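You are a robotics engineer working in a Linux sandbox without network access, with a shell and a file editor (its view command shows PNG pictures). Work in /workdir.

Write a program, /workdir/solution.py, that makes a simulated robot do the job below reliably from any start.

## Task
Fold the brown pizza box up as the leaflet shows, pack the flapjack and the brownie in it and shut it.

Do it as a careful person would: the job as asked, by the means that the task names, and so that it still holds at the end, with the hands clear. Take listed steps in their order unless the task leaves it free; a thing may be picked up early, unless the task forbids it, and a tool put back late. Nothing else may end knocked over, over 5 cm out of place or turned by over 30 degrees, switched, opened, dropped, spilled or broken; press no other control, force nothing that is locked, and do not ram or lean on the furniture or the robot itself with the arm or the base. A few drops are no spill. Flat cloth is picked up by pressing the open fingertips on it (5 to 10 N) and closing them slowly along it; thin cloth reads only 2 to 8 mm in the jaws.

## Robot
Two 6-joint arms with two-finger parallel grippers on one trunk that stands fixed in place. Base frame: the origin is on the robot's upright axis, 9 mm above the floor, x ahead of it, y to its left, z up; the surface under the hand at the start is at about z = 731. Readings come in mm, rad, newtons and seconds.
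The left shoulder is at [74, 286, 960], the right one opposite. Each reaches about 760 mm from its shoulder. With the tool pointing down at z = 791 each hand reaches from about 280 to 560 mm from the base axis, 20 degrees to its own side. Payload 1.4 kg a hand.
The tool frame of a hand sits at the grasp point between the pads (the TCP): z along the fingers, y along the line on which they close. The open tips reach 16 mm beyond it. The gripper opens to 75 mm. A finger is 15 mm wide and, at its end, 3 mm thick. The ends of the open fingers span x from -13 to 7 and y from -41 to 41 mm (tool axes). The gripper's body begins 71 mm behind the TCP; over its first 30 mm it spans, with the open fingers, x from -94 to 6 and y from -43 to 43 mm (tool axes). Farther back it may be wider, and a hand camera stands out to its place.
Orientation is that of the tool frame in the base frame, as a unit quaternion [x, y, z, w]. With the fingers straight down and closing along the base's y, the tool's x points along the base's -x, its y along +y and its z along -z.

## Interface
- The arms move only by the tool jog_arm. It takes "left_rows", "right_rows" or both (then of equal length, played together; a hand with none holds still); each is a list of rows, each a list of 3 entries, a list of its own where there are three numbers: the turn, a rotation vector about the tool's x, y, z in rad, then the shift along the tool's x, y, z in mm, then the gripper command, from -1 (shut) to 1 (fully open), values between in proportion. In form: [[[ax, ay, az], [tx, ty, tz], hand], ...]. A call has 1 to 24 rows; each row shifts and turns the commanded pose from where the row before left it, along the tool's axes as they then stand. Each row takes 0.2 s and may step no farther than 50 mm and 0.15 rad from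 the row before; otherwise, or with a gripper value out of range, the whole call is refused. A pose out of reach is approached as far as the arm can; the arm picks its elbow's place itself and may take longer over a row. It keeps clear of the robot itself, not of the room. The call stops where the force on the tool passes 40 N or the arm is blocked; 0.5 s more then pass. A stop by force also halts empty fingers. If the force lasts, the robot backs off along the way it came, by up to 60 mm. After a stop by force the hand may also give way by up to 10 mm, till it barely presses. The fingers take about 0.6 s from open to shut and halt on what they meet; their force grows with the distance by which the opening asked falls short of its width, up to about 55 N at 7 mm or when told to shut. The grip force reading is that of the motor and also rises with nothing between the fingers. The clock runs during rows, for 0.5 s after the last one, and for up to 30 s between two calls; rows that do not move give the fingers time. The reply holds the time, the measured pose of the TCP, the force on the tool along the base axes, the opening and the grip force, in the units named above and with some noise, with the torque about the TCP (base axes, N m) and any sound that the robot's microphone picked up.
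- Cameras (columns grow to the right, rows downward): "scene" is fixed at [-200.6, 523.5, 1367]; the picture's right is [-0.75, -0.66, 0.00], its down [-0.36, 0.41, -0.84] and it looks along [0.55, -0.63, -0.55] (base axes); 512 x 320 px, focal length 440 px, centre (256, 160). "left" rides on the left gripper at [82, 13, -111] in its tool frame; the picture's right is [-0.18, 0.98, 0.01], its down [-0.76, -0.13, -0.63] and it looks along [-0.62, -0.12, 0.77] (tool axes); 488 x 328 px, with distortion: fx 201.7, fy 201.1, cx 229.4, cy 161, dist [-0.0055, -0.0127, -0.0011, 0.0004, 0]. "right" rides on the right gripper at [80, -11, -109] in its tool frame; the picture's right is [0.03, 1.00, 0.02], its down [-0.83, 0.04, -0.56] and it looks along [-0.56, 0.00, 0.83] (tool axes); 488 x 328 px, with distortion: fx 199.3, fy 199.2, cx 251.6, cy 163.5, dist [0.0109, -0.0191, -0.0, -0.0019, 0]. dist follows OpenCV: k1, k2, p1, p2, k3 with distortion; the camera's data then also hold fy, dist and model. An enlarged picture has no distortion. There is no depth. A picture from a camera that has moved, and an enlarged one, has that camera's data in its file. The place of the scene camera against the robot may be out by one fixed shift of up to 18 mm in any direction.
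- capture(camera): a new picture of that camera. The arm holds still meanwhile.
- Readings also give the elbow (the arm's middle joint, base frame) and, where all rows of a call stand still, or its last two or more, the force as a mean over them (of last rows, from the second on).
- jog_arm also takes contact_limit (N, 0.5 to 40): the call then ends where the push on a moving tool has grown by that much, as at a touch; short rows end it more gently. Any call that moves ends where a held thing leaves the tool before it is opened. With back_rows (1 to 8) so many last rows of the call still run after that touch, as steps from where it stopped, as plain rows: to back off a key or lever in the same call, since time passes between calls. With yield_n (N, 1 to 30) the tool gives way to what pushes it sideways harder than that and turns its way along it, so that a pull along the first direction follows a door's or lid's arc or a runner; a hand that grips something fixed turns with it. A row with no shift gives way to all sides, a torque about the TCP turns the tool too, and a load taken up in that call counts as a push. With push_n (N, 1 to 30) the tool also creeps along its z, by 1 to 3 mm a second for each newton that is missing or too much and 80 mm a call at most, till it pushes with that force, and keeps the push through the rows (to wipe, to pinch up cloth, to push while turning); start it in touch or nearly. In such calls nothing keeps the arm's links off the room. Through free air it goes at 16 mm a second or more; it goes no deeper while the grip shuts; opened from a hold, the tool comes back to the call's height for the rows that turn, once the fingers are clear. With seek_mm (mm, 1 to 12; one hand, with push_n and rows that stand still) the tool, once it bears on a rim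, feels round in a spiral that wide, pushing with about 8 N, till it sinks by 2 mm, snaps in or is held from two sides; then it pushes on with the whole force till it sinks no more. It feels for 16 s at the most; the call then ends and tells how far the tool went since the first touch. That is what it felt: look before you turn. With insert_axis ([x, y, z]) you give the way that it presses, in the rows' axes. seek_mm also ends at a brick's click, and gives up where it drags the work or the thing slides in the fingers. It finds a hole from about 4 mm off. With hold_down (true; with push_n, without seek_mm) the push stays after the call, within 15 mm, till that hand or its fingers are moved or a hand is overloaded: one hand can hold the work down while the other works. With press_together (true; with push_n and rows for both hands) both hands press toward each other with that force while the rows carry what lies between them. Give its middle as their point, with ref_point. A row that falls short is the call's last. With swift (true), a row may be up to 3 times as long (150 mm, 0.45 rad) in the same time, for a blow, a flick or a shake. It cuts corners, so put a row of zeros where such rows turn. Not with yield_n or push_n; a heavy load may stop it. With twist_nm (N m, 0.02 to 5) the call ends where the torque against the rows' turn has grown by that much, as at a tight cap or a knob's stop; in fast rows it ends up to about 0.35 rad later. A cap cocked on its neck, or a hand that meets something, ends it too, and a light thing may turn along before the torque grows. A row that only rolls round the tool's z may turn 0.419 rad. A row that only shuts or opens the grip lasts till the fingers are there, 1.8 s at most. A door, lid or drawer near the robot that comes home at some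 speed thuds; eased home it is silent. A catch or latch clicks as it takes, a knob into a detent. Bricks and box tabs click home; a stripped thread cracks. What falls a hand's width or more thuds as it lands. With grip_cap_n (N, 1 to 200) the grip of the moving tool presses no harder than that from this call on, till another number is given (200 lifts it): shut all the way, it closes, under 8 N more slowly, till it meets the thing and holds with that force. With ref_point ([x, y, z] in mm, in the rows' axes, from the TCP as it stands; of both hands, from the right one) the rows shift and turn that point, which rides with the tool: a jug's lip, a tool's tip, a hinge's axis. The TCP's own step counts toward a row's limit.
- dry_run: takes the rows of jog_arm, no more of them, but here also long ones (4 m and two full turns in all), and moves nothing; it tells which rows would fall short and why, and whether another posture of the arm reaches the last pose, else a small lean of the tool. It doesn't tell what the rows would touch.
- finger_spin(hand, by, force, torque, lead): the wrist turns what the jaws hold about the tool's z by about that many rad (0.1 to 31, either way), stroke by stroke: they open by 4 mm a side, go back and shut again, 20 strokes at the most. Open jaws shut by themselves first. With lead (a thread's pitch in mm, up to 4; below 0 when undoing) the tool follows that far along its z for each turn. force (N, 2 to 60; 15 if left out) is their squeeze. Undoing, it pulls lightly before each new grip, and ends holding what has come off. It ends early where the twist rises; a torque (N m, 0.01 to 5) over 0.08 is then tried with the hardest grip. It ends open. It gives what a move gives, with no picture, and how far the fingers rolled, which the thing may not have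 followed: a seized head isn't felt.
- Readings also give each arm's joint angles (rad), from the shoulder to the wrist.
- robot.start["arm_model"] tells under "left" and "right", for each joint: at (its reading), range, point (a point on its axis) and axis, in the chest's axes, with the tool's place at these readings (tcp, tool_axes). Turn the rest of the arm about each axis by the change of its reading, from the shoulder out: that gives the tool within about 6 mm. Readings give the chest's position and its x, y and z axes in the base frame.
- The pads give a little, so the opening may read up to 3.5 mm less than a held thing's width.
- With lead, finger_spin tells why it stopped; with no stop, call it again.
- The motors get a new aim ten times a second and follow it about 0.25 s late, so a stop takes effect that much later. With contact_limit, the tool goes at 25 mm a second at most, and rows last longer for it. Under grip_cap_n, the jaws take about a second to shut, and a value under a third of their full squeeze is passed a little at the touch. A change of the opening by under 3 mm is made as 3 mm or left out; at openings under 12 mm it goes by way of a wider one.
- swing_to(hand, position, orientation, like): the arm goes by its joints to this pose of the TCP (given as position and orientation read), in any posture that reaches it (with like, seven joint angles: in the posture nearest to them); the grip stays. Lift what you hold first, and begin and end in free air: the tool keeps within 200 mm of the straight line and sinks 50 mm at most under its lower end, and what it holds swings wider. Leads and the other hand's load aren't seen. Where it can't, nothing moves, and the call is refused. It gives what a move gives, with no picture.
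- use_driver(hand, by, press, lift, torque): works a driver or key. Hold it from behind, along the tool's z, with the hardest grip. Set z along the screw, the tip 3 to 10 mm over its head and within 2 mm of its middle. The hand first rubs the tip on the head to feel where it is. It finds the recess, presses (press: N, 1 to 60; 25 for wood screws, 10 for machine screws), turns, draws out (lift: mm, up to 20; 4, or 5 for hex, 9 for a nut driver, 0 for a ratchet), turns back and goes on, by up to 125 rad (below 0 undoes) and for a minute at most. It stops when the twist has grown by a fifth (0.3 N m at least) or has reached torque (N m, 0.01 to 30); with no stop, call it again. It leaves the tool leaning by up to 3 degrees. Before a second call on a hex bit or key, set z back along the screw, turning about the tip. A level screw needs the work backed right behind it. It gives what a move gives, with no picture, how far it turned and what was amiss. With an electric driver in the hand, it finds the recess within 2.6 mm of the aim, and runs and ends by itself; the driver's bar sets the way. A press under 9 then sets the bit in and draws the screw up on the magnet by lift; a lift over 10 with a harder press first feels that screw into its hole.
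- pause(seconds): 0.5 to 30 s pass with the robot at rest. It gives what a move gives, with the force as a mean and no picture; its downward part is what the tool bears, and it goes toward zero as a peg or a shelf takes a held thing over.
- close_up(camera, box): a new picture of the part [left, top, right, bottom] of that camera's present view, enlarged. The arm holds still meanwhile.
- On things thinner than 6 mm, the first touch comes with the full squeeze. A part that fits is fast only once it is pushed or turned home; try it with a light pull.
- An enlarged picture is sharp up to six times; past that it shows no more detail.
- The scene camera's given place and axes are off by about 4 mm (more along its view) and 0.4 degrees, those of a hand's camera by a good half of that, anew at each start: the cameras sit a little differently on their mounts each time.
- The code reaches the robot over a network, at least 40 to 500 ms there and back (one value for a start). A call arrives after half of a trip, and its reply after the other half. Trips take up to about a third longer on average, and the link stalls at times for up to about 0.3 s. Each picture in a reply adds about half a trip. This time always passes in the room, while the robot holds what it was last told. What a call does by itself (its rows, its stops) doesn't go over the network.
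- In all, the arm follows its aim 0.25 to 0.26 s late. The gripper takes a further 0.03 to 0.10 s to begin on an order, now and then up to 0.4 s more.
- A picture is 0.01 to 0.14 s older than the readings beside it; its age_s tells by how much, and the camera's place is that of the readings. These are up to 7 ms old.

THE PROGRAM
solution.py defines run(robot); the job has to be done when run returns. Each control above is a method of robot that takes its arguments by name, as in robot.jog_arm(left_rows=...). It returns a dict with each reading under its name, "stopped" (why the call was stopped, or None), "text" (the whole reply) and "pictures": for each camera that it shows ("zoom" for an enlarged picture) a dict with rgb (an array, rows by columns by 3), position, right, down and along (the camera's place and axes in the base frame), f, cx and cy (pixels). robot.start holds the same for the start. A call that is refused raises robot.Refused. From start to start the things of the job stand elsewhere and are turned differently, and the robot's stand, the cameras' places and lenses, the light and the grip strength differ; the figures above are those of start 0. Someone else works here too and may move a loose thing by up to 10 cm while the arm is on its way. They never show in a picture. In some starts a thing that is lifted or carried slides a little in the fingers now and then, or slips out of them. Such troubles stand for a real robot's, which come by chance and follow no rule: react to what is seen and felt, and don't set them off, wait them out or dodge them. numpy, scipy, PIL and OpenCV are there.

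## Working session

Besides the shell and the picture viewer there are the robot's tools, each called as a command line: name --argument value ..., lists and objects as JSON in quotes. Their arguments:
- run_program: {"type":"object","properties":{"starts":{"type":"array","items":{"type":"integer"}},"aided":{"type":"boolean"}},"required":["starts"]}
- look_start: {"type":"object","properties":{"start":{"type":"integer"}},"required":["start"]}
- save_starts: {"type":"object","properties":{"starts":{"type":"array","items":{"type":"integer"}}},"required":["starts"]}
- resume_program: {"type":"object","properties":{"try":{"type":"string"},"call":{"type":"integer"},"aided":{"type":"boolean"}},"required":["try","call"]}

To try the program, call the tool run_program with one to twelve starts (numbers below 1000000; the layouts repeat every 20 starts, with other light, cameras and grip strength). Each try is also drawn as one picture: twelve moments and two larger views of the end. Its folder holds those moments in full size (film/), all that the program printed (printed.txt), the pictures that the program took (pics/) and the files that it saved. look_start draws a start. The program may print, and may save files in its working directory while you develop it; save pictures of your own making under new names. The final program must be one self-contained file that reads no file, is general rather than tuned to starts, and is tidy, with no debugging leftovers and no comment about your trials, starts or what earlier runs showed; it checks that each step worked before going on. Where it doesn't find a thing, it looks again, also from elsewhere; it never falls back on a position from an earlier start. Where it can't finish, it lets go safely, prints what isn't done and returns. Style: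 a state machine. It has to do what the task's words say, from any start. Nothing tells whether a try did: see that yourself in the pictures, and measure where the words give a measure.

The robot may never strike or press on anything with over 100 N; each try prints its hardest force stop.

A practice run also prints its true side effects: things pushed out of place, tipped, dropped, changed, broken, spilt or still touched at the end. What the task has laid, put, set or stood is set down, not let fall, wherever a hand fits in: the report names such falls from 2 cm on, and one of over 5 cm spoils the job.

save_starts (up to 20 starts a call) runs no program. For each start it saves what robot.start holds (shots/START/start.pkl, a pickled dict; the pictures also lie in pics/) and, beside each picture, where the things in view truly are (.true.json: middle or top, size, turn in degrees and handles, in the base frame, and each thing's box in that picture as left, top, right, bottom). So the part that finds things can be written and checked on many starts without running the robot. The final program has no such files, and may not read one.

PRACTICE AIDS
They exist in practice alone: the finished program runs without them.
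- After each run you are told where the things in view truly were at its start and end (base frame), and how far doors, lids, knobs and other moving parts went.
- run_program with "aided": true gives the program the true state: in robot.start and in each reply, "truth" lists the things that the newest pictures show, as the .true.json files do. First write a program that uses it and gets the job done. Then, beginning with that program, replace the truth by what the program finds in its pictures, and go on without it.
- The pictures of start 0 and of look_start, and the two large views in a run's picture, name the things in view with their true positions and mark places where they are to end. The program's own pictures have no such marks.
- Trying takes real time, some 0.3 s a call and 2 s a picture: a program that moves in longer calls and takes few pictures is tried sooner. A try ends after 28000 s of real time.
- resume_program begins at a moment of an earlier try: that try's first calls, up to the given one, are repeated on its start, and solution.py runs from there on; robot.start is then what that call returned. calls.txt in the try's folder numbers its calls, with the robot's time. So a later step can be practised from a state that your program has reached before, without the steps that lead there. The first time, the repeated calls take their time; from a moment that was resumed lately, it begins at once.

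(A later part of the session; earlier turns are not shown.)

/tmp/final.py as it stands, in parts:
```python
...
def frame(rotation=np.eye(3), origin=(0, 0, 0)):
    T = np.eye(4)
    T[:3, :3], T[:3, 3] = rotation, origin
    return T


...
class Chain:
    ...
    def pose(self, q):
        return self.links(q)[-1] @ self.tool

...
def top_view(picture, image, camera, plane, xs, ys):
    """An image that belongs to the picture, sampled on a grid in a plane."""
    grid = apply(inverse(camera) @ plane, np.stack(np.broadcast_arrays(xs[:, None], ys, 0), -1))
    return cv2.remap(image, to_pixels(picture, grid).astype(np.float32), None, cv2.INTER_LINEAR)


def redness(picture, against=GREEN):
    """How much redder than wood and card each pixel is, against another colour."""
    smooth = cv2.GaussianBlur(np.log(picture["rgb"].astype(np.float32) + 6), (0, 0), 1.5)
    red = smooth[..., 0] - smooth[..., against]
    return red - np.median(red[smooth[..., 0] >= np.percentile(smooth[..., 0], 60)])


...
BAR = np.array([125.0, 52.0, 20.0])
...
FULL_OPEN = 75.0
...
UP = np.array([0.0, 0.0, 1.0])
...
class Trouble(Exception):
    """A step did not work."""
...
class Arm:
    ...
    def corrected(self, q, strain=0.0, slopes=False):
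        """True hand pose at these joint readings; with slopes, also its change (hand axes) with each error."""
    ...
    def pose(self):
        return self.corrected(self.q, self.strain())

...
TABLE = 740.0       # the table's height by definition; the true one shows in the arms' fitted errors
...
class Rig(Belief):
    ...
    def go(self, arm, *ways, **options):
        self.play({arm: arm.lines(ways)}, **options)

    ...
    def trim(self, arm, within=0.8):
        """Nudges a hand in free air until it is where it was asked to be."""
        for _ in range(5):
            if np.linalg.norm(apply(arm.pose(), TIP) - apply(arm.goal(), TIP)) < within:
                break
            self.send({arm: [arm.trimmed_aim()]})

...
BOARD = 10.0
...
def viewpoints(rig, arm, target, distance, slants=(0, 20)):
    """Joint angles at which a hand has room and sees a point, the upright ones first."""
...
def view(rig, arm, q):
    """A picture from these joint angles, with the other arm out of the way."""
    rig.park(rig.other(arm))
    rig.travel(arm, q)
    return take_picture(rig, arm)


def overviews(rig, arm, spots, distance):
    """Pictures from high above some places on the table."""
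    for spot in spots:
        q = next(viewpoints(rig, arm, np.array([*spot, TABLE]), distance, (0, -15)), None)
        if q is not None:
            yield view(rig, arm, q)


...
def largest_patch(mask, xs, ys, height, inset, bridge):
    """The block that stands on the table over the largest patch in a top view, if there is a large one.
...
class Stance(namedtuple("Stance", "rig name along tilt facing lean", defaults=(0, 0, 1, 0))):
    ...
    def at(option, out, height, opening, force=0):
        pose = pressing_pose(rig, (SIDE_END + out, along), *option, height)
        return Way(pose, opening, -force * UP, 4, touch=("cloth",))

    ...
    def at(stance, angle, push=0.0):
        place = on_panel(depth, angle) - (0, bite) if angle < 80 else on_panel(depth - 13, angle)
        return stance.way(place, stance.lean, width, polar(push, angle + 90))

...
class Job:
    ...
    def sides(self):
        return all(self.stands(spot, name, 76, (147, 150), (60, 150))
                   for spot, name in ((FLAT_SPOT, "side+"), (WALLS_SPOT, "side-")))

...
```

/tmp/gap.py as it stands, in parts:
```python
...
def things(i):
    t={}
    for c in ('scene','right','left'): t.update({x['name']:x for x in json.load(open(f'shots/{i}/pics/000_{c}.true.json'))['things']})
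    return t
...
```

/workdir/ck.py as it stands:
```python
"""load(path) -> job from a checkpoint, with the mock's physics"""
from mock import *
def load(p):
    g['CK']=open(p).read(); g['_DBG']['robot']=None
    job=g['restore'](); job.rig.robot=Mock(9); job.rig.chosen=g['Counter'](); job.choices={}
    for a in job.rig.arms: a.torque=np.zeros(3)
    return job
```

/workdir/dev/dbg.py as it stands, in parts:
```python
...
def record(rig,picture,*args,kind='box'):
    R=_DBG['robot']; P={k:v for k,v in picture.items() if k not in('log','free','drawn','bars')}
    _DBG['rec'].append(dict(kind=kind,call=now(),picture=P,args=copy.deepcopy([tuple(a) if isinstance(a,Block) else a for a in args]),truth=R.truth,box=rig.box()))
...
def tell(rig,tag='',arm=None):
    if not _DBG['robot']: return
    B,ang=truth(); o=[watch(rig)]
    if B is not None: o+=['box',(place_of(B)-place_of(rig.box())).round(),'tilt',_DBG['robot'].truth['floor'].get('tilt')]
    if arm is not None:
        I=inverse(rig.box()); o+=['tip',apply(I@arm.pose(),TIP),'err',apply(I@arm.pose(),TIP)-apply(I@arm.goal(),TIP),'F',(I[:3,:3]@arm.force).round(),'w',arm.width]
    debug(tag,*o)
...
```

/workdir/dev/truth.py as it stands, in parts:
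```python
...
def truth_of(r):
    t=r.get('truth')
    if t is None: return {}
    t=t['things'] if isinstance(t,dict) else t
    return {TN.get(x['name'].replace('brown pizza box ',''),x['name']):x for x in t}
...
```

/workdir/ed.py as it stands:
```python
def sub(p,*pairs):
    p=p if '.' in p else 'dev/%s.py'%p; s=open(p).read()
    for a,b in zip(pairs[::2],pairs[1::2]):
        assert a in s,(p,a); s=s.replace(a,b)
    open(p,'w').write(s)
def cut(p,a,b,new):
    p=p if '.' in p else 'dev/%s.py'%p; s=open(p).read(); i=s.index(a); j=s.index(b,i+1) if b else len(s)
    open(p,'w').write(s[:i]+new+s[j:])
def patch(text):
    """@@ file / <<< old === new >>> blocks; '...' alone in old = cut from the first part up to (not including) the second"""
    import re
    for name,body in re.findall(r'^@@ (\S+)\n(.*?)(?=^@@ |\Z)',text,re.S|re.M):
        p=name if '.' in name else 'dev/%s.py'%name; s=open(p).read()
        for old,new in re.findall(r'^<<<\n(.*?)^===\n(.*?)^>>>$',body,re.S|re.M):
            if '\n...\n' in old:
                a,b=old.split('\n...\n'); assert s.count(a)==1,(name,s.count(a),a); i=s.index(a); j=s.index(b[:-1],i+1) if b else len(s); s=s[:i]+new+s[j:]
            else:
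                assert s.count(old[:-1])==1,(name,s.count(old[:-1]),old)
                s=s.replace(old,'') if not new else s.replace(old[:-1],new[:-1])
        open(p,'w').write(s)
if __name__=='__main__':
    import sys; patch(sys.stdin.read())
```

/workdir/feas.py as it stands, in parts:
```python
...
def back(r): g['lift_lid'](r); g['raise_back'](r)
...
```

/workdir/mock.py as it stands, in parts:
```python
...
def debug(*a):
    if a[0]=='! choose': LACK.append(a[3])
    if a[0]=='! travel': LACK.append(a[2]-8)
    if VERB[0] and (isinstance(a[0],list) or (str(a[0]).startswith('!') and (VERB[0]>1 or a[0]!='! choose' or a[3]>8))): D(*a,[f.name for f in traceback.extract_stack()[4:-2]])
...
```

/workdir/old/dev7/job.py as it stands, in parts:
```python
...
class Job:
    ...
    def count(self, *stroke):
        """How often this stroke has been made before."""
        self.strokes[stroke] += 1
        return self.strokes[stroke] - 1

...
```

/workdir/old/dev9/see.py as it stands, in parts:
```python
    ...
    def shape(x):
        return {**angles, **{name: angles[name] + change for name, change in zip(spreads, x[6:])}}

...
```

View /tmp/v.png

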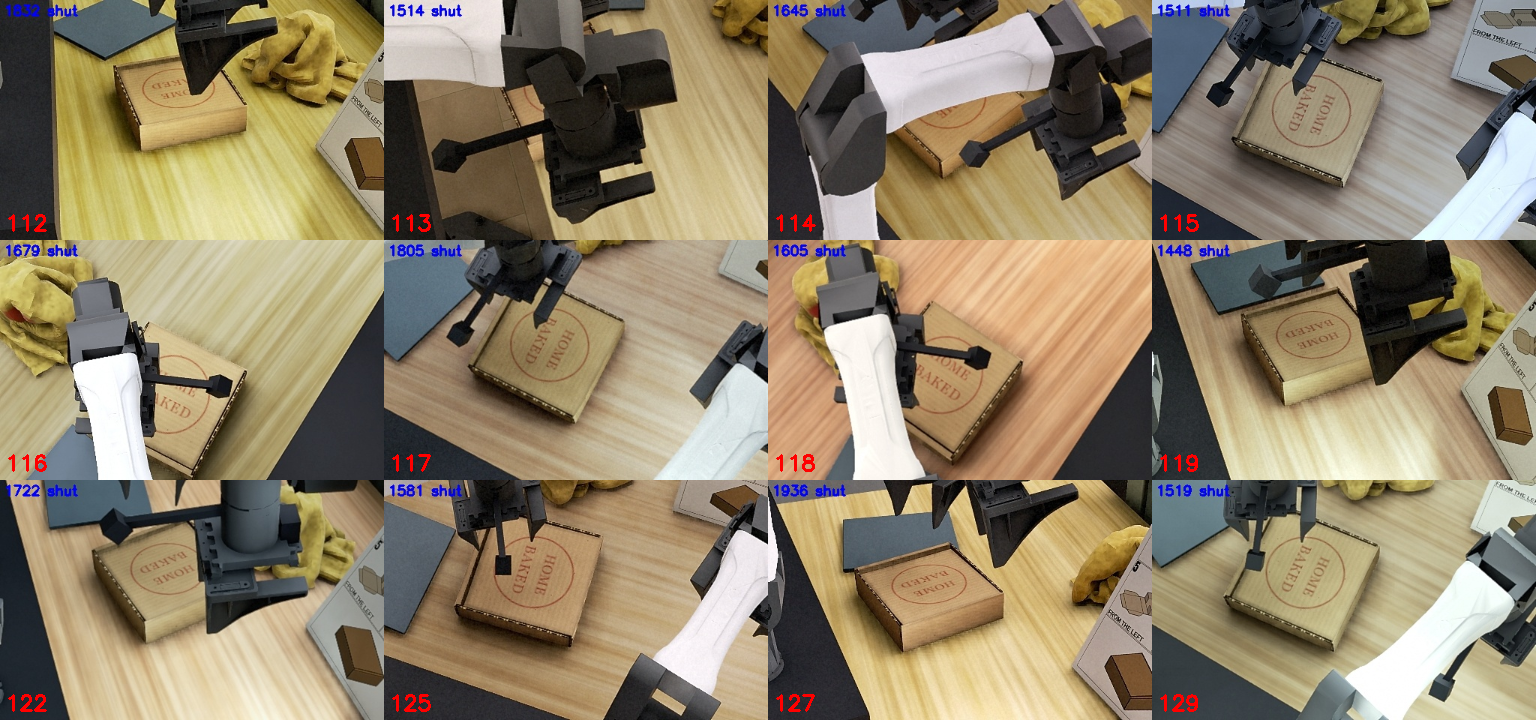

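```bash
cd /workdir; ls my | head -50; ls runs | head -20 | tr '\n' ' '; ls runs/00[0-3]*/pics/*zoom*.png | head -20
```

```text
all_left.png
all_right.png
all_scene.png
bars.pkl
blank.png
boards.pkl
grip.png
hid.pkl
leaf.png
near.pkl
t.png
002_start6 004_start12 005_start12 005_start13 006_start6 006_start9 007_start6 008_start6 009_start9 010_start6 011_start9 012_start9 013_start9 014_start2 015_start2 016_start9 017_start9 018_start9 019_start9 020_start9 runs/002_start6/pics/001_zoom.png
runs/002_start6/pics/002_zoom.png
runs/002_start6/pics/003_zoom.png
runs/002_start6/pics/004_zoom.png
runs/002_start6/pics/005_zoom.png
runs/002_start6/pics/006_zoom.png
runs/002_start6/pics/007_zoom.png
```

View /workdir/my/leaf.png

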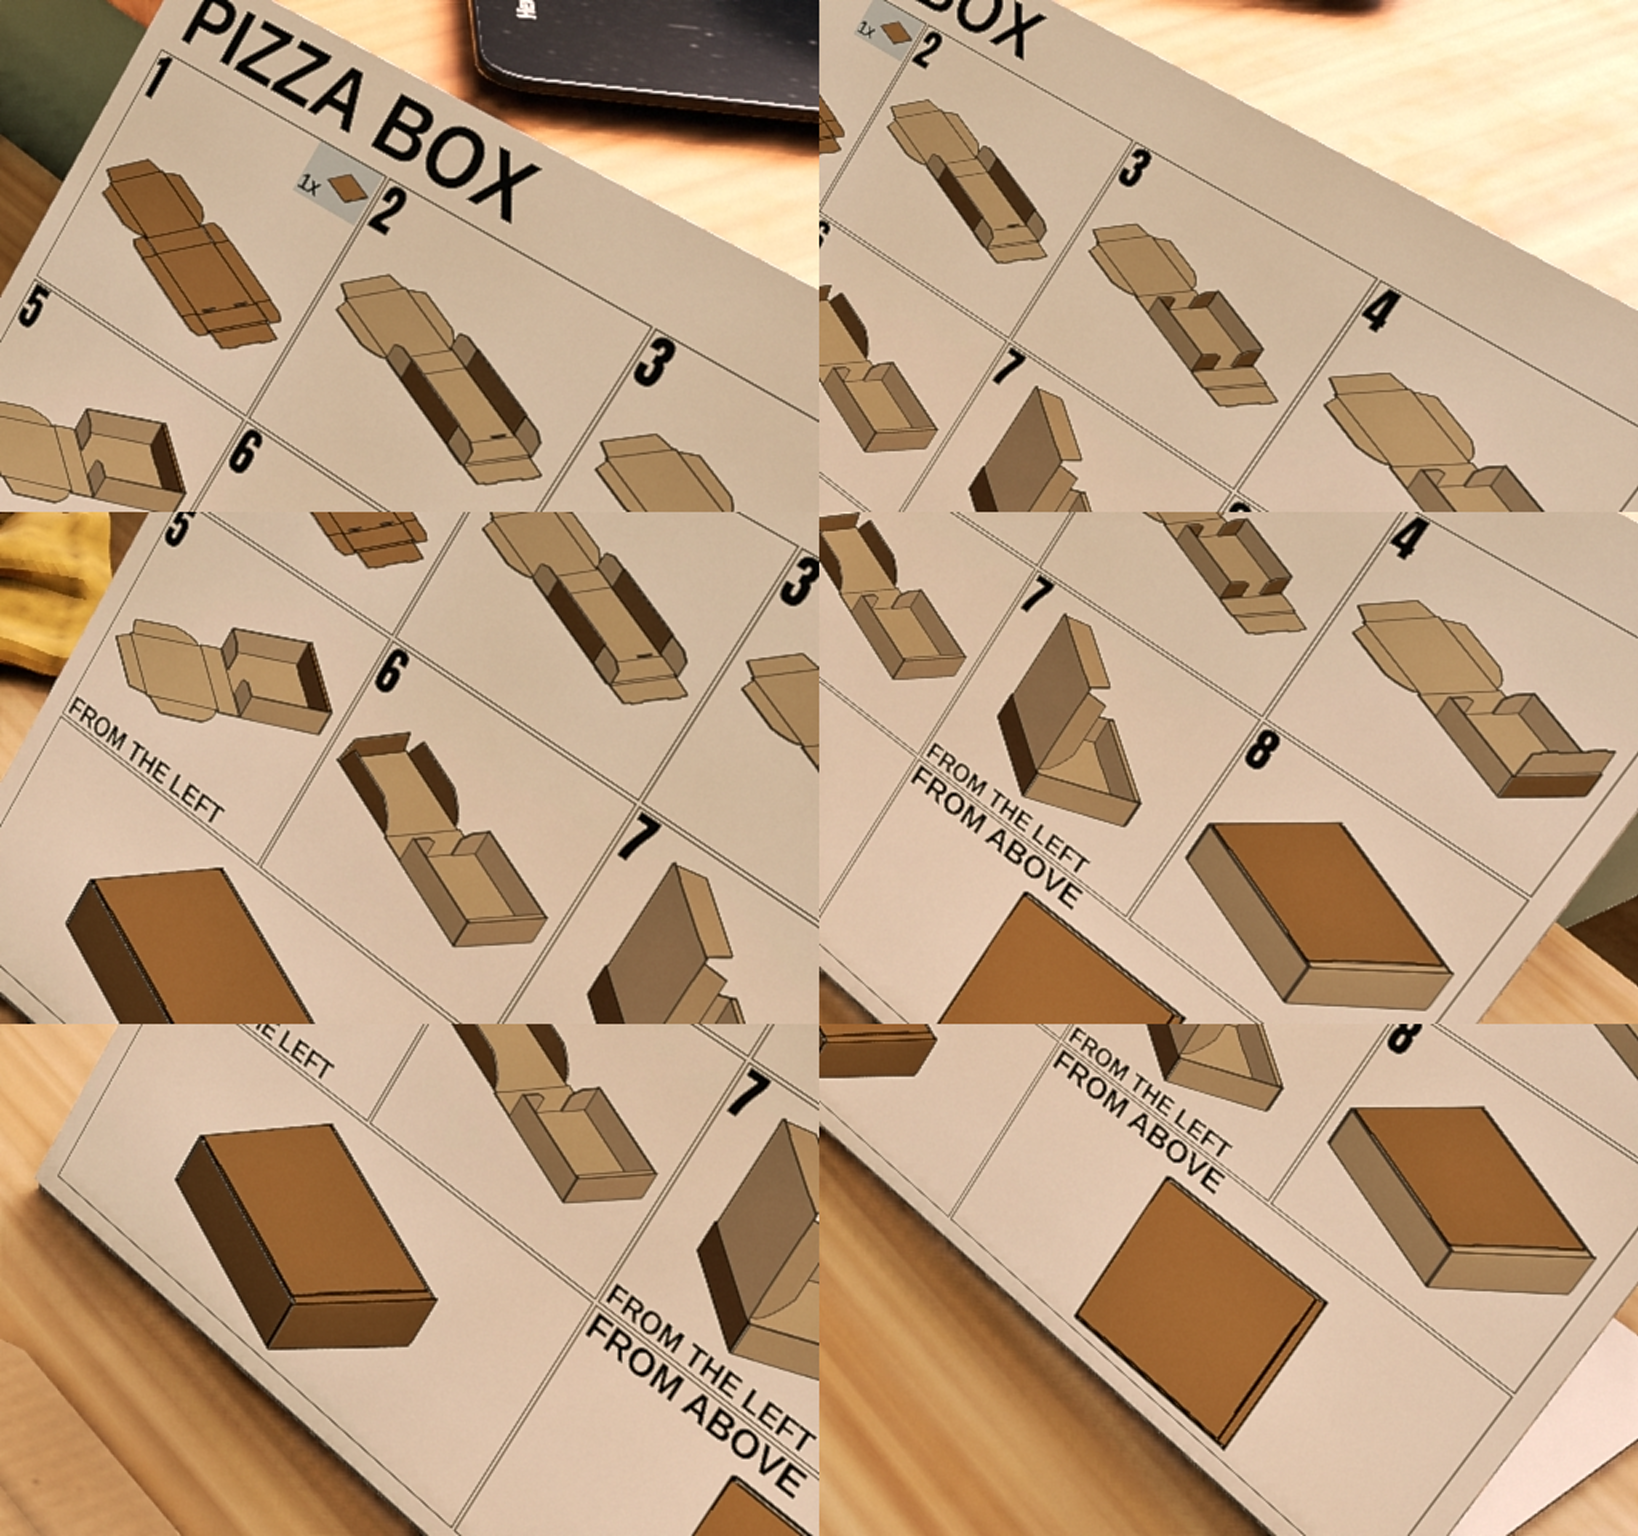

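```bash
cd /workdir && sed -n '1,245p' dev/fold.py
```

```text
from look import *  #DEV

CREASE_MOMENT = 200.0       # N mm that it takes to bend a long crease
TILTS = (0, 10, -10, 20, -20, 30, -30, 40, -40)
FRONT = ("front", "top", "inner")
LOCKED = dict.fromkeys(FRONT + ("side+", "side-", "front ear+", "front ear-"), 90.0)
WALL = SIDE_END - SIDE_U
SHUT, TIGHT, LOOSE = 1.0, 9.3, 12.5         # openings; the last two are for the double front wall
HEEL = np.array([-94.0, 0.0, -71.0])        # the corner of the gripper's body


def sprung_back(angle):
    """About where a crease comes to rest after it was bent so far."""
    return 0.57 * (angle - 8)


def on_panel(radius, angle):
    """Place (outward from the crease, above the table) on the outer face of a panel at this angle."""
    return polar(radius, angle) + CARD / 2 * np.array([sin(angle), 1 - cos(angle)])


class Stance(namedtuple("Stance", "rig name along tilt facing lean", defaults=(0, 0, 1, 0))):
    """A way for a hand to stand astride a crease that lies on the table, with an outer and an inner finger."""
    def __repr__(self): return str(self[1:])  #DEV

    def axes(self):
        """Outward, up and along the crease, from the table under it."""
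        _, point, direction, _ = PANELS[self.name]
        out = np.array([*direction, 0.0])
        along = np.cross(out, UP)
        return self.rig.box() @ frame(np.c_[out, UP, along], np.r_[point, 0] + self.along * np.abs(along))

    def finger(self, width, which=1):
        """The lower inner corner of the outer (1) or inner (-1) fingertip, in the hand's axes."""
        return TIP + [-5 * np.sign(self.tilt * self.facing), which * self.facing * width / 2, 0]

    def way(self, place, lean, width, push=(0, 0), which=1, opening=None, step=5.0, touch=None):
        """That fingertip at a place (outward, up), the hand's top leaning outward by some degrees."""
        axes, at = self.axes(), self.finger(width, which)
        y, z = self.facing * np.array([cos(lean), -sin(lean), 0]), -np.array([sin(lean), cos(lean), 0])
        R = np.c_[np.cross(y, z), y, z] @ turn([0, np.radians(self.tilt) * self.facing, 0])
        return Way(axes @ frame(R, np.r_[place, 0] - R @ at), width if opening is None else opening,
                   axes[:3, :2] @ push, step, at, touch)

    def leading(self, place, push=(0, 0), step=5.0, width=SHUT):
        """The back of the inner fingertip at a place."""
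        return self.way(place + np.array([2.5, 0]), self.lean, width, push, -1, step=step)

    def swing_axes(self, angle):
        """Onward, toward the crease and along it, for a panel at this angle."""
        return self.axes()[:3, :3] @ turn([0, 0, np.radians(angle + 90)])

    def on_edge(self, shape, bite):
        """The place that lies a bite past the inner wall's edge, for these angles of the three front creases."""
        T = inverse(self.axes()) @ self.rig.box() @ panel_frames(dict(zip(FRONT, shape)))["inner"]
        return apply(T, (0, INNER_END, 0))[:2] - polar(bite, max(90 - self.lean, sum(shape)))


def stances(rig, name, alongs=(0,), leans=(0,), tilts=TILTS):
    return [Stance(rig, name, along, tilt, facing, lean)
            for tilt, lean, along, facing in product(tilts, leans, alongs, (1, -1))]


def pressing_pose(rig, place, heading, tilt, facing, height=CARD):
    """Both open fingertips on a place of the blank, the hand's top tilted toward a heading."""
    back = np.array([cos(heading), sin(heading), 0])
    z = -cos(tilt) * UP - sin(tilt) * back
    y = facing * np.cross(UP, back)
    R = np.c_[np.cross(y, z), y, z]
    return rig.box() @ frame(R, np.r_[place, height] - R @ (TIP - [4 * facing * (tilt > 0), 0, 0]))


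def pressing_options(arm, places):
    sign = 1 if arm.side == "left" else -1
    return [(place, sign * heading, tilt, facing) for tilt, place, heading, facing
            in product((0, 15, 30, 38, 45), places, (90, 115, 65, 140, 40, 180), (1, -1))]


def press_down(rig, arm, way):
    rig.go(arm, Way(frame(origin=12 * UP) @ way.pose, step=15), Way(way.pose, step=4),
           Way(way.pose, push=-4 * UP, step=2), Way(way.pose, push=way.push[:3], step=8))


def take_stand(rig, arm, plan, options, places, force, angles=None):
    """Brings the working hand over its first waypoint and has the other one press the box down at one of the
    places, out of the way of the panels at these angles. Gives the option that was chosen."""
    def hold(option):
        return [Way(pressing_pose(rig, *option), 50, -force * UP, touch=()), Way(pressing_pose(rig, *option, 85), 50)]

    holder = rig.other(arm)
    with rig.supposing(angles or {}):
        option, holding = rig.choose_both(arm, plan, options, hold, pressing_options(holder, places))
    approach(rig, arm, plan(option)[0])
    rig.hover(holder, hold(holding)[0], first=False)
    press_down(rig, holder, hold(holding)[0])
    return option


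def drag_box(rig, to):
    """Slides the flat blank toward a place with the open fingertips pressed on its floor."""
    arm = rig.right

    def plan(option):
        shift = lying(*to, TABLE) @ inverse(rig.box())
        pose, above = pressing_pose(rig, *option), pressing_pose(rig, *option, 85)
        return [Way(pose, FULL_OPEN, -14 * UP, touch=()), Way(shift @ pose, FULL_OPEN, -14 * UP, on_box=True),
                Way(above, FULL_OPEN), Way(shift @ above, FULL_OPEN, on_box=True)]

    option = rig.choose(arm, plan, pressing_options(arm, [(0, -40), (0, 0), (40, -40)]))
    approach(rig, arm, plan(option)[0])
    first, last = plan(option)[:2]
    press_down(rig, arm, first)
    before, path = apply(arm.pose(), TIP), last.pose[:3, 3] - first.pose[:3, 3] + (1e-3, 0, 0)
    shares = np.linspace(0, 1, int(np.linalg.norm(path) / 35) + 2)[1:]
    axes = np.c_[unit(path), np.cross(UP, unit(path)), UP]
    rig.follow(arm, [Way(blend(first.pose, last.pose, share), step=5) for share in shares], [axes] * len(shares),
               (0, -5, -14), (14, 5, -14), (2, 0, -14), 3)
    rig.box_moved(5, 0.05, rig.places[-1] + (apply(arm.pose(), TIP) - before) * [1, 1, 0])
    rig.lift_off(arm)


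def pull_off_cloth(rig, along):
    """Pinches the cloth just beyond the blank's far edge and draws it off, while the other hand holds the blank."""
    arm = rig.right

    def at(option, out, height, opening, force=0):
        pose = pressing_pose(rig, (SIDE_END + out, along), *option, height)
        return Way(pose, opening, -force * UP, 4, touch=("cloth",))

    def plan(option):
        return [at(option, 8, 0, FULL_OPEN, 7), at(option, 62, 6, SHUT), at(option, 62, 100, FULL_OPEN)]

    options = list(product((180, 160, 200, 140, 220), (0, 15, 30), (1, -1)))
    option = take_stand(rig, arm, plan, options, [(-45, 60), (-45, 120), (-100, 60)], 18)
    rig.go(arm, at(option, 8, 0, FULL_OPEN), at(option, 8, 0, FULL_OPEN, 7), grip_cap_n=30)
    rig.go(arm, *[at(option, 8, 0, opening, 7) for opening in (55, 35, 15, 0)], rest=4)
    tell(rig, 'cloth', arm)  #DEV
    rig.follow(arm, [at(option, out, 6, 0) for out in (14, 38, 56)], [rig.box()[:3, :3]] * 3,
               (0, -2, -1), (11, 2, 1), (1, 0, 0), 7)
    tell(rig, 'pulled', arm)  #DEV
    rig.go(arm, at(option, 62, 6, FULL_OPEN), rest=4)
    rig.lift_off(arm, 100)
    rig.lift_off(rig.left)


def pinch_side(rig, name, to):
    """Takes a standing side between the fingers, which sets it upright, with room to slide the box to a place.
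    Gives the hand's poses here and there."""
    arm, out = rig.right, WALL * cos(min(rig.angles[name], 85)) + 12

    def plan(stance):
        shift = lying(*to, TABLE) @ inverse(rig.box())
        here = [stance.way((out, height), stance.lean, out + 18, step=10, touch=(name,)) for height in (85, 30)]
        here.append(stance.way((1.5, 20), stance.lean, CARD, opening=SHUT, touch=(name,)))
        return here + [Way(shift @ way.pose, 36, on_box=True) for way in here[::2]]

    stance = rig.choose(arm, plan, stances(rig, name, (0, -20, 20), (-2,)))
    approach(rig, arm, plan(stance)[0])
    _, astride, pinching, _, there = plan(stance)
    rig.expect({name: rig.angles[name] + 4})
    rig.go(arm, astride, grip_cap_n=200)
    rig.trim(arm, 2)
    rig.go(arm, pinching, rest=3)
    return pinching.pose, there.pose


def carry_box(rig, to):
    """Takes the box by its standing far side and slides it to a place (x, y, yaw)."""
    arm, (here, there) = rig.right, pinch_side(rig, "side+", to)
    hold, raised = inverse(arm.pose()) @ rig.box(), frame(origin=4 * UP)
    rig.go(arm, Way(raised @ here, step=2), Way(raised @ there, step=5))
    rig.trim(arm, 2)
    moved = arm.pose() @ hold
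    rig.box_moved(4, 0.03, [*moved[:2, 3], np.arctan2(moved[1, 0], moved[0, 0])])
    rig.go(arm, Way(there, step=2), Way(there, 36, step=4))
    rig.lift_off(arm)


def straighten(rig, name):
    """Holds a side that leans outward upright for a while."""
    arm, (here, _) = rig.right, pinch_side(rig, name, rig.places[-1])
    rig.trim(arm, 2)
    debug("straight", name, watch(rig))  #DEV
    rig.wait(30)
    rig.go(arm, Way(here, 36, step=2))
    rig.lift_off(arm)


def pry_up(rig, name, to_angle):
    """Lifts a flat panel's edge off the table. The inner finger presses the blank down and draws its cut edge to the
    outer one, which then gets as low as it can and pinches it, and the hand rolls about the inner one."""
    arm, depth = rig.right, depth_of(name)
    edge, dig = depth + 6, 1.0

    def standing(stance, height, lean=2.4, force=0.0, span=FULL_OPEN, opening=FULL_OPEN, step=8):
        return Way(stance.way((edge, height), lean, span).pose, opening, -force * UP, step, touch=())

    def rolled(stance, angle, span, closed, push=(0, -28)):
        reach = on_panel(depth, angle) - (depth - span, CARD)
        lean = -np.degrees(np.arctan2(reach[1], reach[0]))
        return stance.way((edge - span, CARD), lean, span, push, -1, span - closed, 4.5)

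    def plan(stance):
        return [standing(stance, 0, 4, 28), rolled(stance, to_angle, depth + 12, 0), standing(stance, 85)]

    def outer_share():
        return 0.5 + stance.axes()[:3, 2] @ arm.torque / (28 * arm.width)

    stance = rig.choose(arm, plan, stances(rig, name, (0,) if name == "inner" else (0, -25, 25)))
    rig.expect({name: rig.angles[name]})
    for lean, load in ((2.4, (-0.5, -28)), (2.4, (-6, -28)), (1.8, (-6.5, -28)), (3.0, (-4, -31))):
        approach(rig, arm, plan(stance)[0])
        rig.go(arm, standing(stance, 8, lean, step=12), grip_cap_n=13)
        rig.trim(arm, 1.2)
        rig.go(arm, standing(stance, 0, lean, step=3), standing(stance, 0, lean, 28))
        log = ['%.2f' % outer_share()]  #DEV
        rig.go(arm, standing(stance, 0, lean, 28, opening=FULL_OPEN - 14), rest=3)
        span = caught = arm.width
        log += [gauge(rig, arm, stance), '%.2f' % outer_share()]  #DEV
        for more in dig * np.array([0.7, 1.2, 1.7]):
            rig.go(arm, standing(stance, 0, lean + more, 28, span, span - 0.7), rest=2)
            log += ['%.2f' % outer_share()]  #DEV
            if outer_share() > 0.4 + 0.4 * dig:
                break
        log += [gauge(rig, arm, stance), '|']  #DEV
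        rig.go(arm, standing(stance, 0, lean + more, 28, span, depth - 2, 100), rest=3)
        span = arm.width
        log += [gauge(rig, arm, stance), '%.2f' % outer_share()]  #DEV
        held = span > depth + 1
        for angle, closed in ((9, 9), (15, 10), (22, 12), (to_angle, 17)):
            if held:
                rig.go(arm, rolled(stance, angle, span, closed, load), grip_cap_n=13 - load[0] / 2)
                held, reached = arm.width > span - closed + 3, angle
                log += [gauge(rig, arm, stance)]  #DEV
        if span > depth + 1:
            rig.go(arm, rolled(stance, 0.55 * reached, span, 7), rolled(stance, 0.55 * reached, span, -3, (0, -4)))
        rig.lift_off(arm)
        rig.box_moved(4, 0.02, rig.places[-1] + 4 * stance.axes()[:3, 0])
        debug("pry", name, *log, "cap", '%g,%g,0' % load, "rest", watch(rig))  #DEV
        if span > depth + 1 and reached == to_angle:
            return rig.expect({name: 18})
        edge = max(edge + min(caught - 70, 0), depth) if caught > 62 else depth + 6
        dig = 1.0 if span > depth + 6 else dig if span > depth + 1 else 0.6 * dig
```

```bash
cd /workdir && export OMP_NUM_THREADS=1 && python3 ed.py <<'E'
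@@ fold
<<<
    """Pinches the cloth just beyond the blank's far edge and draws it off, while the other hand holds the blank."""
===
    """Pinches the cloth just beyond the blank's far edge and draws it off, while the other hand holds the blank.
    If the hand springs on as the cloth comes free, it brings the cloth back."""
>>>
<<<
    rig.go(arm, at(option, 62, 6, FULL_OPEN), rest=4)
===
    rig.go(arm, at(option, 48, 6, 0))
    rig.trim(arm, 4)
    tell(rig, 'back', arm)  #DEV
    rig.go(arm, at(option, 48, 6, FULL_OPEN), rest=4)
>>>
E
cat > /tmp/bd.py <<'E'
import sys,pickle,glob,cv2
sys.path.insert(0,'/workdir')
from ck import *
np.set_printoptions(precision=2,suppress=True,linewidth=200)
recs=[r for f in sorted(glob.glob('runs/075_start112/rec*.pkl')) for r in pickle.load(open(f,'rb')) if r['kind']=='board']
xs, ys = np.arange(170, 680, 4.0), np.arange(-120, 480, 4.0)
ims=[]
for r in recs:
    p=g['prepare'](r['picture']); cam=r['args'][0]
    red=g['top_view'](p,g['redness'](p),cam,g['frame'](origin=(0,0,750)),xs,ys)
    least,table=np.percentile(red,(1.5,70)); o=[]
    for share in (0.58,0.72):
        m=red<table-max(share*(table-least),.1)
        b=g['largest_patch'](m,xs,ys,30,-5,8); o.append(None if not b else (b.pose[:2,3].round(),b.half[:2].round()))
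    print(r['call'],round(least,2),round(table,2),o)
    if len(ims)<5 or r is recs[-1]: ims.append(np.vstack([cv2.resize(p['rgb'][...,::-1],(300,200)),cv2.cvtColor(cv2.resize(np.clip((red-least)/(table-least)*200,0,255).astype('uint8')[::-1,::-1],(300,256)),cv2.COLOR_GRAY2BGR)]))
cv2.imwrite('/tmp/v.png',np.hstack(ims))
E
python3 /tmp/bd.py
```

```text
79 -0.19 0.03 [(array([304., 250.]), array([70., 96.])), (array([304., 251.]), array([68., 95.]))]
82 -0.17 0.02 [None, None]
85 -0.14 0.03 [(array([305., 254.]), array([66., 96.])), None]
88 -0.24 0.03 [None, None]
93 -0.18 0.02 [(array([303., 251.]), array([73., 96.])), (array([303., 252.]), array([71., 95.]))]
174 -0.19 0.02 [(array([306., 252.]), array([69., 96.])), (array([306., 252.]), array([67., 95.]))]
177 -0.16 0.02 [None, None]
180 -0.15 0.03 [(array([307., 255.]), array([67., 99.])), None]
183 -0.24 0.03 [None, None]
188 -0.18 0.02 [(array([305., 251.]), array([72., 97.])), (array([304., 251.]), array([71., 96.]))]
273 -0.19 0.03 [(array([307., 253.]), array([70., 95.])), (array([306., 252.]), array([69., 94.]))]
276 -0.17 0.02 [None, None]
279 -0.14 0.03 [(array([307., 254.]), array([67., 97.])), None]
282 -0.24 0.03 [None, None]
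287 -0.18 0.02 [(array([306., 251.]), array([72., 97.])), (array([305., 251.]), array([72., 95.]))]
364 -0.19 0.03 [(array([307., 253.]), array([70., 95.])), (array([307., 252.]), array([68., 95.]))]
367 -0.17 0.02 [None, None]
370 -0.14 0.03 [(array([307., 253.]), array([67., 97.])), None]
373 -0.24 0.03 [None, None]
378 -0.18 0.02 [(array([306., 251.]), array([72., 96.])), (array([306., 251.]), array([71., 96.]))]
465 -0.19 0.03 [(array([307., 251.]), array([70., 96.])), (array([307., 251.]), array([69., 95.]))]
468 -0.17 0.02 [None, None]
471 -0.14 0.03 [(array([307., 253.]), array([67., 96.])), None]
474 -0.24 0.03 [None, None]
479 -0.18 0.02 [(array([306., 250.]), array([72., 97.])), (array([306., 251.]), array([71., 96.]))]
562 -0.23 0.02 [(array([283., 231.]), array([101.,  95.])), (array([283., 231.]), array([100.,  93.]))]
1615 -0.23 0.01 [(array([284., 231.]), array([101.,  95.])), (array([285., 232.]), array([100.,  93.]))]
1677 -0.25 0.01 [(array([284., 231.]), array([101.,  94.])), (array([284., 231.]), array([99., 93.]))]
1736 -0.27 0.01 [(array([283., 231.]), array([101.,  94.])), (array([283., 231.]), array([99., 93.]))]
```

View /tmp/v.png

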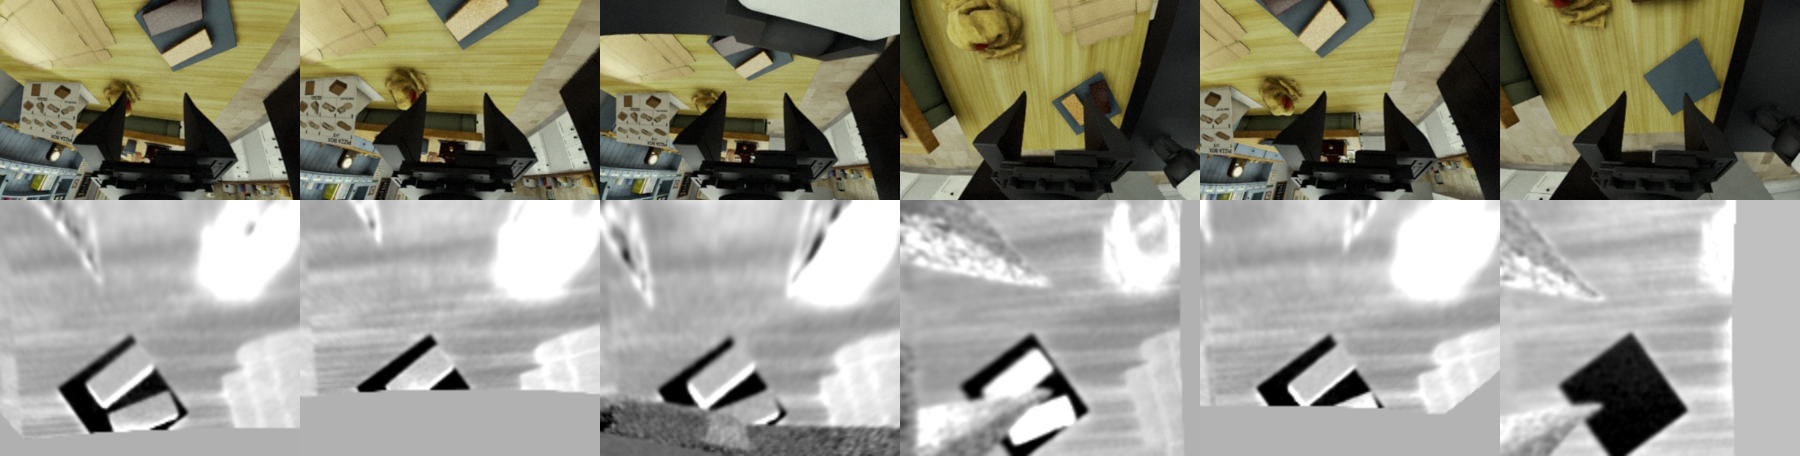

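```bash
cd /workdir && export OMP_NUM_THREADS=1 && python3 ed.py <<'E'
@@ look
<<<
def find_board(rig):
...
def find_leaflet(picture, camera):
===
def find_board(rig):
    """The block that the board, the least red thing on the table, fills with the bars on it.
    What may be a part of it is looked at again from several sides."""
    arm, xs, ys, parts = rig.left, np.arange(150, 680, 4.0), np.arange(-120, 480, 4.0), []

    def pictures():
        for spots in ([(370, 160), (460, 200)], [(300, 250), (400, 60), (420, 330)]):
            yield from overviews(rig, arm, spots, 400)
            if parts:
                joints = list(viewpoints(rig, arm, max(parts, key=lambda part: part.half.prod()).pose[:3, 3], 380))
                yield from (view(rig, arm, q) for q in joints[::1 + len(joints) // 5])

    for picture in pictures():
        red = top_view(picture, redness(picture), arm.pose() @ arm.lens, frame(origin=(TABLE + BOARD) * UP), xs, ys)
        record(rig, picture, arm.pose() @ arm.lens, kind='board')  #DEV
        least, table = np.percentile(red, (1.5, 70))
        for share in (0.58, 0.72):
            board = largest_patch(red < table - max(share * (table - least), 0.1), xs, ys, BOARD + BAR[2], -5, 8)
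            if board and board.half.max() < 114:
                if board.half[:2].min() > 78:
                    return board
                parts.append(board)
    raise Trouble("the board with the bars is not to be seen")


>>>
E
cat > /tmp/bd2.py <<'E'
import sys,pickle,glob,cv2
sys.path.insert(0,'/workdir')
from ck import *
np.set_printoptions(precision=2,suppress=True,linewidth=200)
job=load(sorted(glob.glob('runs/075_start112/free_*.ck'))[0]); rig=job.rig; arm=rig.left
r=[r for r in pickle.load(open('runs/075_start112/rec01.pkl','rb'))+pickle.load(open('runs/075_start112/rec00.pkl','rb')) if r['kind']=='board'][0]
p=g['prepare'](r['picture']); b=rig.things['board']
pts=g['apply'](b.pose,[(x,y,10) for x in np.linspace(-100,100,9) for y in np.linspace(-95,95,9)])
J=list(g['viewpoints'](rig,arm,np.array([304,250,740.]),380)); print(len(J))
for i,q in enumerate(J):
    c=arm.corrected(q)@arm.lens; px=g['to_pixels'](p,g['apply'](g['inverse'](c),pts)).astype(int)
    ok=(px>=0).all(1)&(px<p['rgb'].shape[1::-1]).all(1); ok[ok]=p['free'][px[ok,1],px[ok,0]]>0
    print(i,i%(1+len(J)//5)==0,c[:3,3].round(),round(ok.mean(),2))
# regression on all recorded first board pictures
xs, ys = np.arange(150, 680, 4.0), np.arange(-120, 480, 4.0)
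for d in sorted(glob.glob('runs/07[45]_start*')):
    o=[]
    for r in [r for f in sorted(glob.glob(d+'/rec*.pkl')) for r in pickle.load(open(f,'rb')) if r['kind']=='board'][-6:]:
        p=g['prepare'](r['picture']); red=g['top_view'](p,g['redness'](p),r['args'][0],g['frame'](origin=(0,0,750)),xs,ys)
        least,table=np.percentile(red,(1.5,70)); res='-'
        for share in (0.58,0.72):
            b=g['largest_patch'](red<table-max(share*(table-least),.1),xs,ys,30,-5,8)
            if b and np.abs(b.half[:2]-96).max()<18: res='%d,%d'%tuple(b.pose[:2,3]); break
        o.append(res)
    print(d[-3:],*o)
E
python3 /tmp/bd2.py
```

```text
17
0 True [ 190.  250. 1102.] 0.78
1 False [ 205.  307. 1102.] 0.86
2 False [ 205.  193. 1102.] 0.75
3 False [ 247.  349. 1102.] 0.89
4 True [  73.  250. 1042.] 0.79
5 False [ 104.  366. 1042.] 0.88
6 False [ 104.  134. 1042.] 0.8
7 False [ 189.  450. 1042.] 0.88
8 True [ 188.   50. 1042.] 0.75
9 False [  75.  274. 1042.] 0.79
10 False [  90.  331. 1044.] 0.88
11 False [  89.  217. 1051.] 0.81
12 True [ 130.  373. 1055.] 0.88
13 False [ 128.  176. 1068.] 0.73
14 False [ 184.  389. 1073.] 0.88
15 False [ 181.  161. 1088.] 0.72
16 True [ 238.  374. 1093.] 0.84
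100 319,180 318,180 318,181 319,181
101 354,166 355,169 354,169 354,169
102 312,190 310,191 314,192 314,192
103 341,108 341,108 341,108 341,108 341,108 341,108
104 316,194 316,194 316,194 317,194 316,194 316,194
105 326,159
106 380,119 381,118 382,119 381,119 381,119
107 377,123
108 364,160 365,161 366,160 365,161
109 388,170 388,170 388,170 388,170 388,169 388,171
110 318,151 318,153 318,153 318,153 318,153 318,153
111 355,197 354,198 354,199 355,198
112 - - 282,231 284,231 283,230 283,231
113 492,193 497,193 496,194 496,194
114 388,147 389,148 389,148 389,148
115 342,217 341,221 342,220 342,220 342,220
116 372,108 372,110 373,110 373,109
117 353,192 352,192 353,192 351,192 352,193
118 348,133 347,134 347,132 349,133
119 343,176 343,177 342,177 342,178
122 312,189 312,191 313,193 315,192
125 326,159 323,160 325,161 323,161
127 375,121 377,123 378,124 378,123 377,123 377,122
129 387,169 386,169 386,169 386,169
```

```bash
cd /workdir && cat > /tmp/top.py <<'E'
import pickle,sys,numpy as np,glob,re
sys.path.insert(0,'dev')
from truth import *
for d in sorted(glob.glob('runs/07[012]_start*'))[::2]:
    L=pickle.load(open(d+'/log.pkl','rb')); o=[]; last=None; on=False
    marks={int(m[1]):m[2] for l in open(d+'/debug.txt') for m in [re.match(r'\[(\d+)\] == (\w+) 1 ',l)] if m}
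    for i,(n,k,r) in enumerate(L):
        if 'click' in (r.get('heard') or ''): on=True; o.append('C'*r['heard'].count('click'))
        if on and i in marks: o.append(marks[i][:4])
        t=truth_of(r) or {}
        if on and 'top' in t and 'now' in t['top']:
            a=t['top']['now']
            if last is None or abs(a-last)>1.9: o.append('%.0f'%a); last=a
    print(d[5:],*o[:28])
E
python3 /tmp/top.py; sed -n '/^def heeled/,/^def stand_before/p;/^def roll_and_lock/,/^def lid_end/p' dev/fold.py
```

```text
070_start26 CC 83 lid_ back pack shut
070_start30 CC 81 lid_ back pack shut
070_start34 CC 82 lid_ back pack shut
070_start38
070_start43 CC 90 lid_ back 88 pack shut
070_start49 CC 82 lid_ back pack
071_start41 CC 83 86 lid_ back pack shut
071_start44 CC 81 88 lid_ back pack shut
071_start55 CC 81 87 lid_ back 84 82 79 pack shut
071_start58 CC 83 lid_ back pack shut
071_start61 CC 82 lid_ back pack shut
071_start69 CC 79 85 lid_ back pack shut
072_start20 CC 80 87 lid_ back 81 pack shut
072_start25 CC 81 88 lid_ back 86 pack shut
072_start41 CC 83 89 lid_ back pack shut
072_start59 CC 82 89 lid_ back pack shut
072_start87 CC 82 86 lid_ back pack shut
def heeled(stance, lean=0, opening=LOOSE, force=0):
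    """Both walls held loosely near one end, the hand tilted so that its heel lies on their ridge. Leaning into
    the box, it draws the inner wall's foot toward the front wall."""
    pose = stance._replace(tilt=27).way((2.5 - 36 * sin(lean), 15), lean, LOOSE).pose
    return Way(pose, opening, -force * UP, 3, HEEL, on_box=True)


def stand_before_front(rig, locking=False):
def roll_and_lock(rig):
    """Rolls the inner wall down over the ears and takes both walls between the fingers. The gripper's heel then
    presses on their ridge while the fingers close, till the tabs click into their slots."""
    arm, stance, begin = rig.left, stand_before_front(rig, True), front_shape(rig)
    shapes = [(front, 0, 0) for front in (25, 40, 55) if front > begin[0] + 8]
    shapes += [(70, 26, 26), (78, 33, 35), (81, 39, 46), (82, 44, 58), (83, 46, 74), (85, 48, 89), (88, 52, 104)]
    shapes = np.maximum(shapes, np.minimum((0, begin[1] + 5, begin[2] + 8), (0, 44, 85)))
    near = rolling(stance, np.subtract(begin, (6, 0, 10)))
    rig.heard = ""
    rig.expect({"front": 50, "top": 18, "inner": 75})
    rig.go(arm, stance.leading((80, 105), step=14), Way(frame(origin=20 * UP) @ near.pose, near.opening, step=12), near,
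           grip_cap_n=200)
    rig.trim(arm, 1.5)
    rolled = rig.follow(arm, [rolling(stance, shape) for shape in shapes],
                        [stance.swing_axes(sum(shape)) for shape in shapes], (1, 0, -2), (20, 2.5, 2), (3, 0.5, 0))
    if rolled >= len(shapes) - 1:
        holding = stance.way((2.5, 15), 0, LOOSE, step=3)
        rig.go(arm, holding, rest=4)
        tell(rig, 'pinched', arm)  #DEV
        rig.lift_off(rig.right)
        rig.go(arm, heeled(stance))
        rig.go(arm, heeled(stance, -3, force=13))
        for force, grip in product((21, 27, 32), ((-3, LOOSE), (-8, LOOSE), (-4, TIGHT), (0, LOOSE))):
            if rig.heard.count("click") < 2:
                with suppress(OutOfReach):
                    rig.go(arm, heeled(stance, *grip, force), rest=4)
                tell(rig, 'F %d %s' % (force, grip[0]), arm)  #DEV
        rig.go(arm, heeled(stance, force=28), rest=4)
        tell(rig, 'F 28 9', arm)  #DEV
        rig.go(arm, heeled(stance), holding, stance.way((10, 20), 0, 28), rest=3)
    else:
        rig.go(arm, *[rolling(stance, shape) for shape in shapes[rolled::-1]], near)
    if "click" in rig.heard:
        rig.lock(LOCKED)
    rig.lift_off(arm, 115)
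    rig.lift_off(rig.right)


def lid_end(rig):
```

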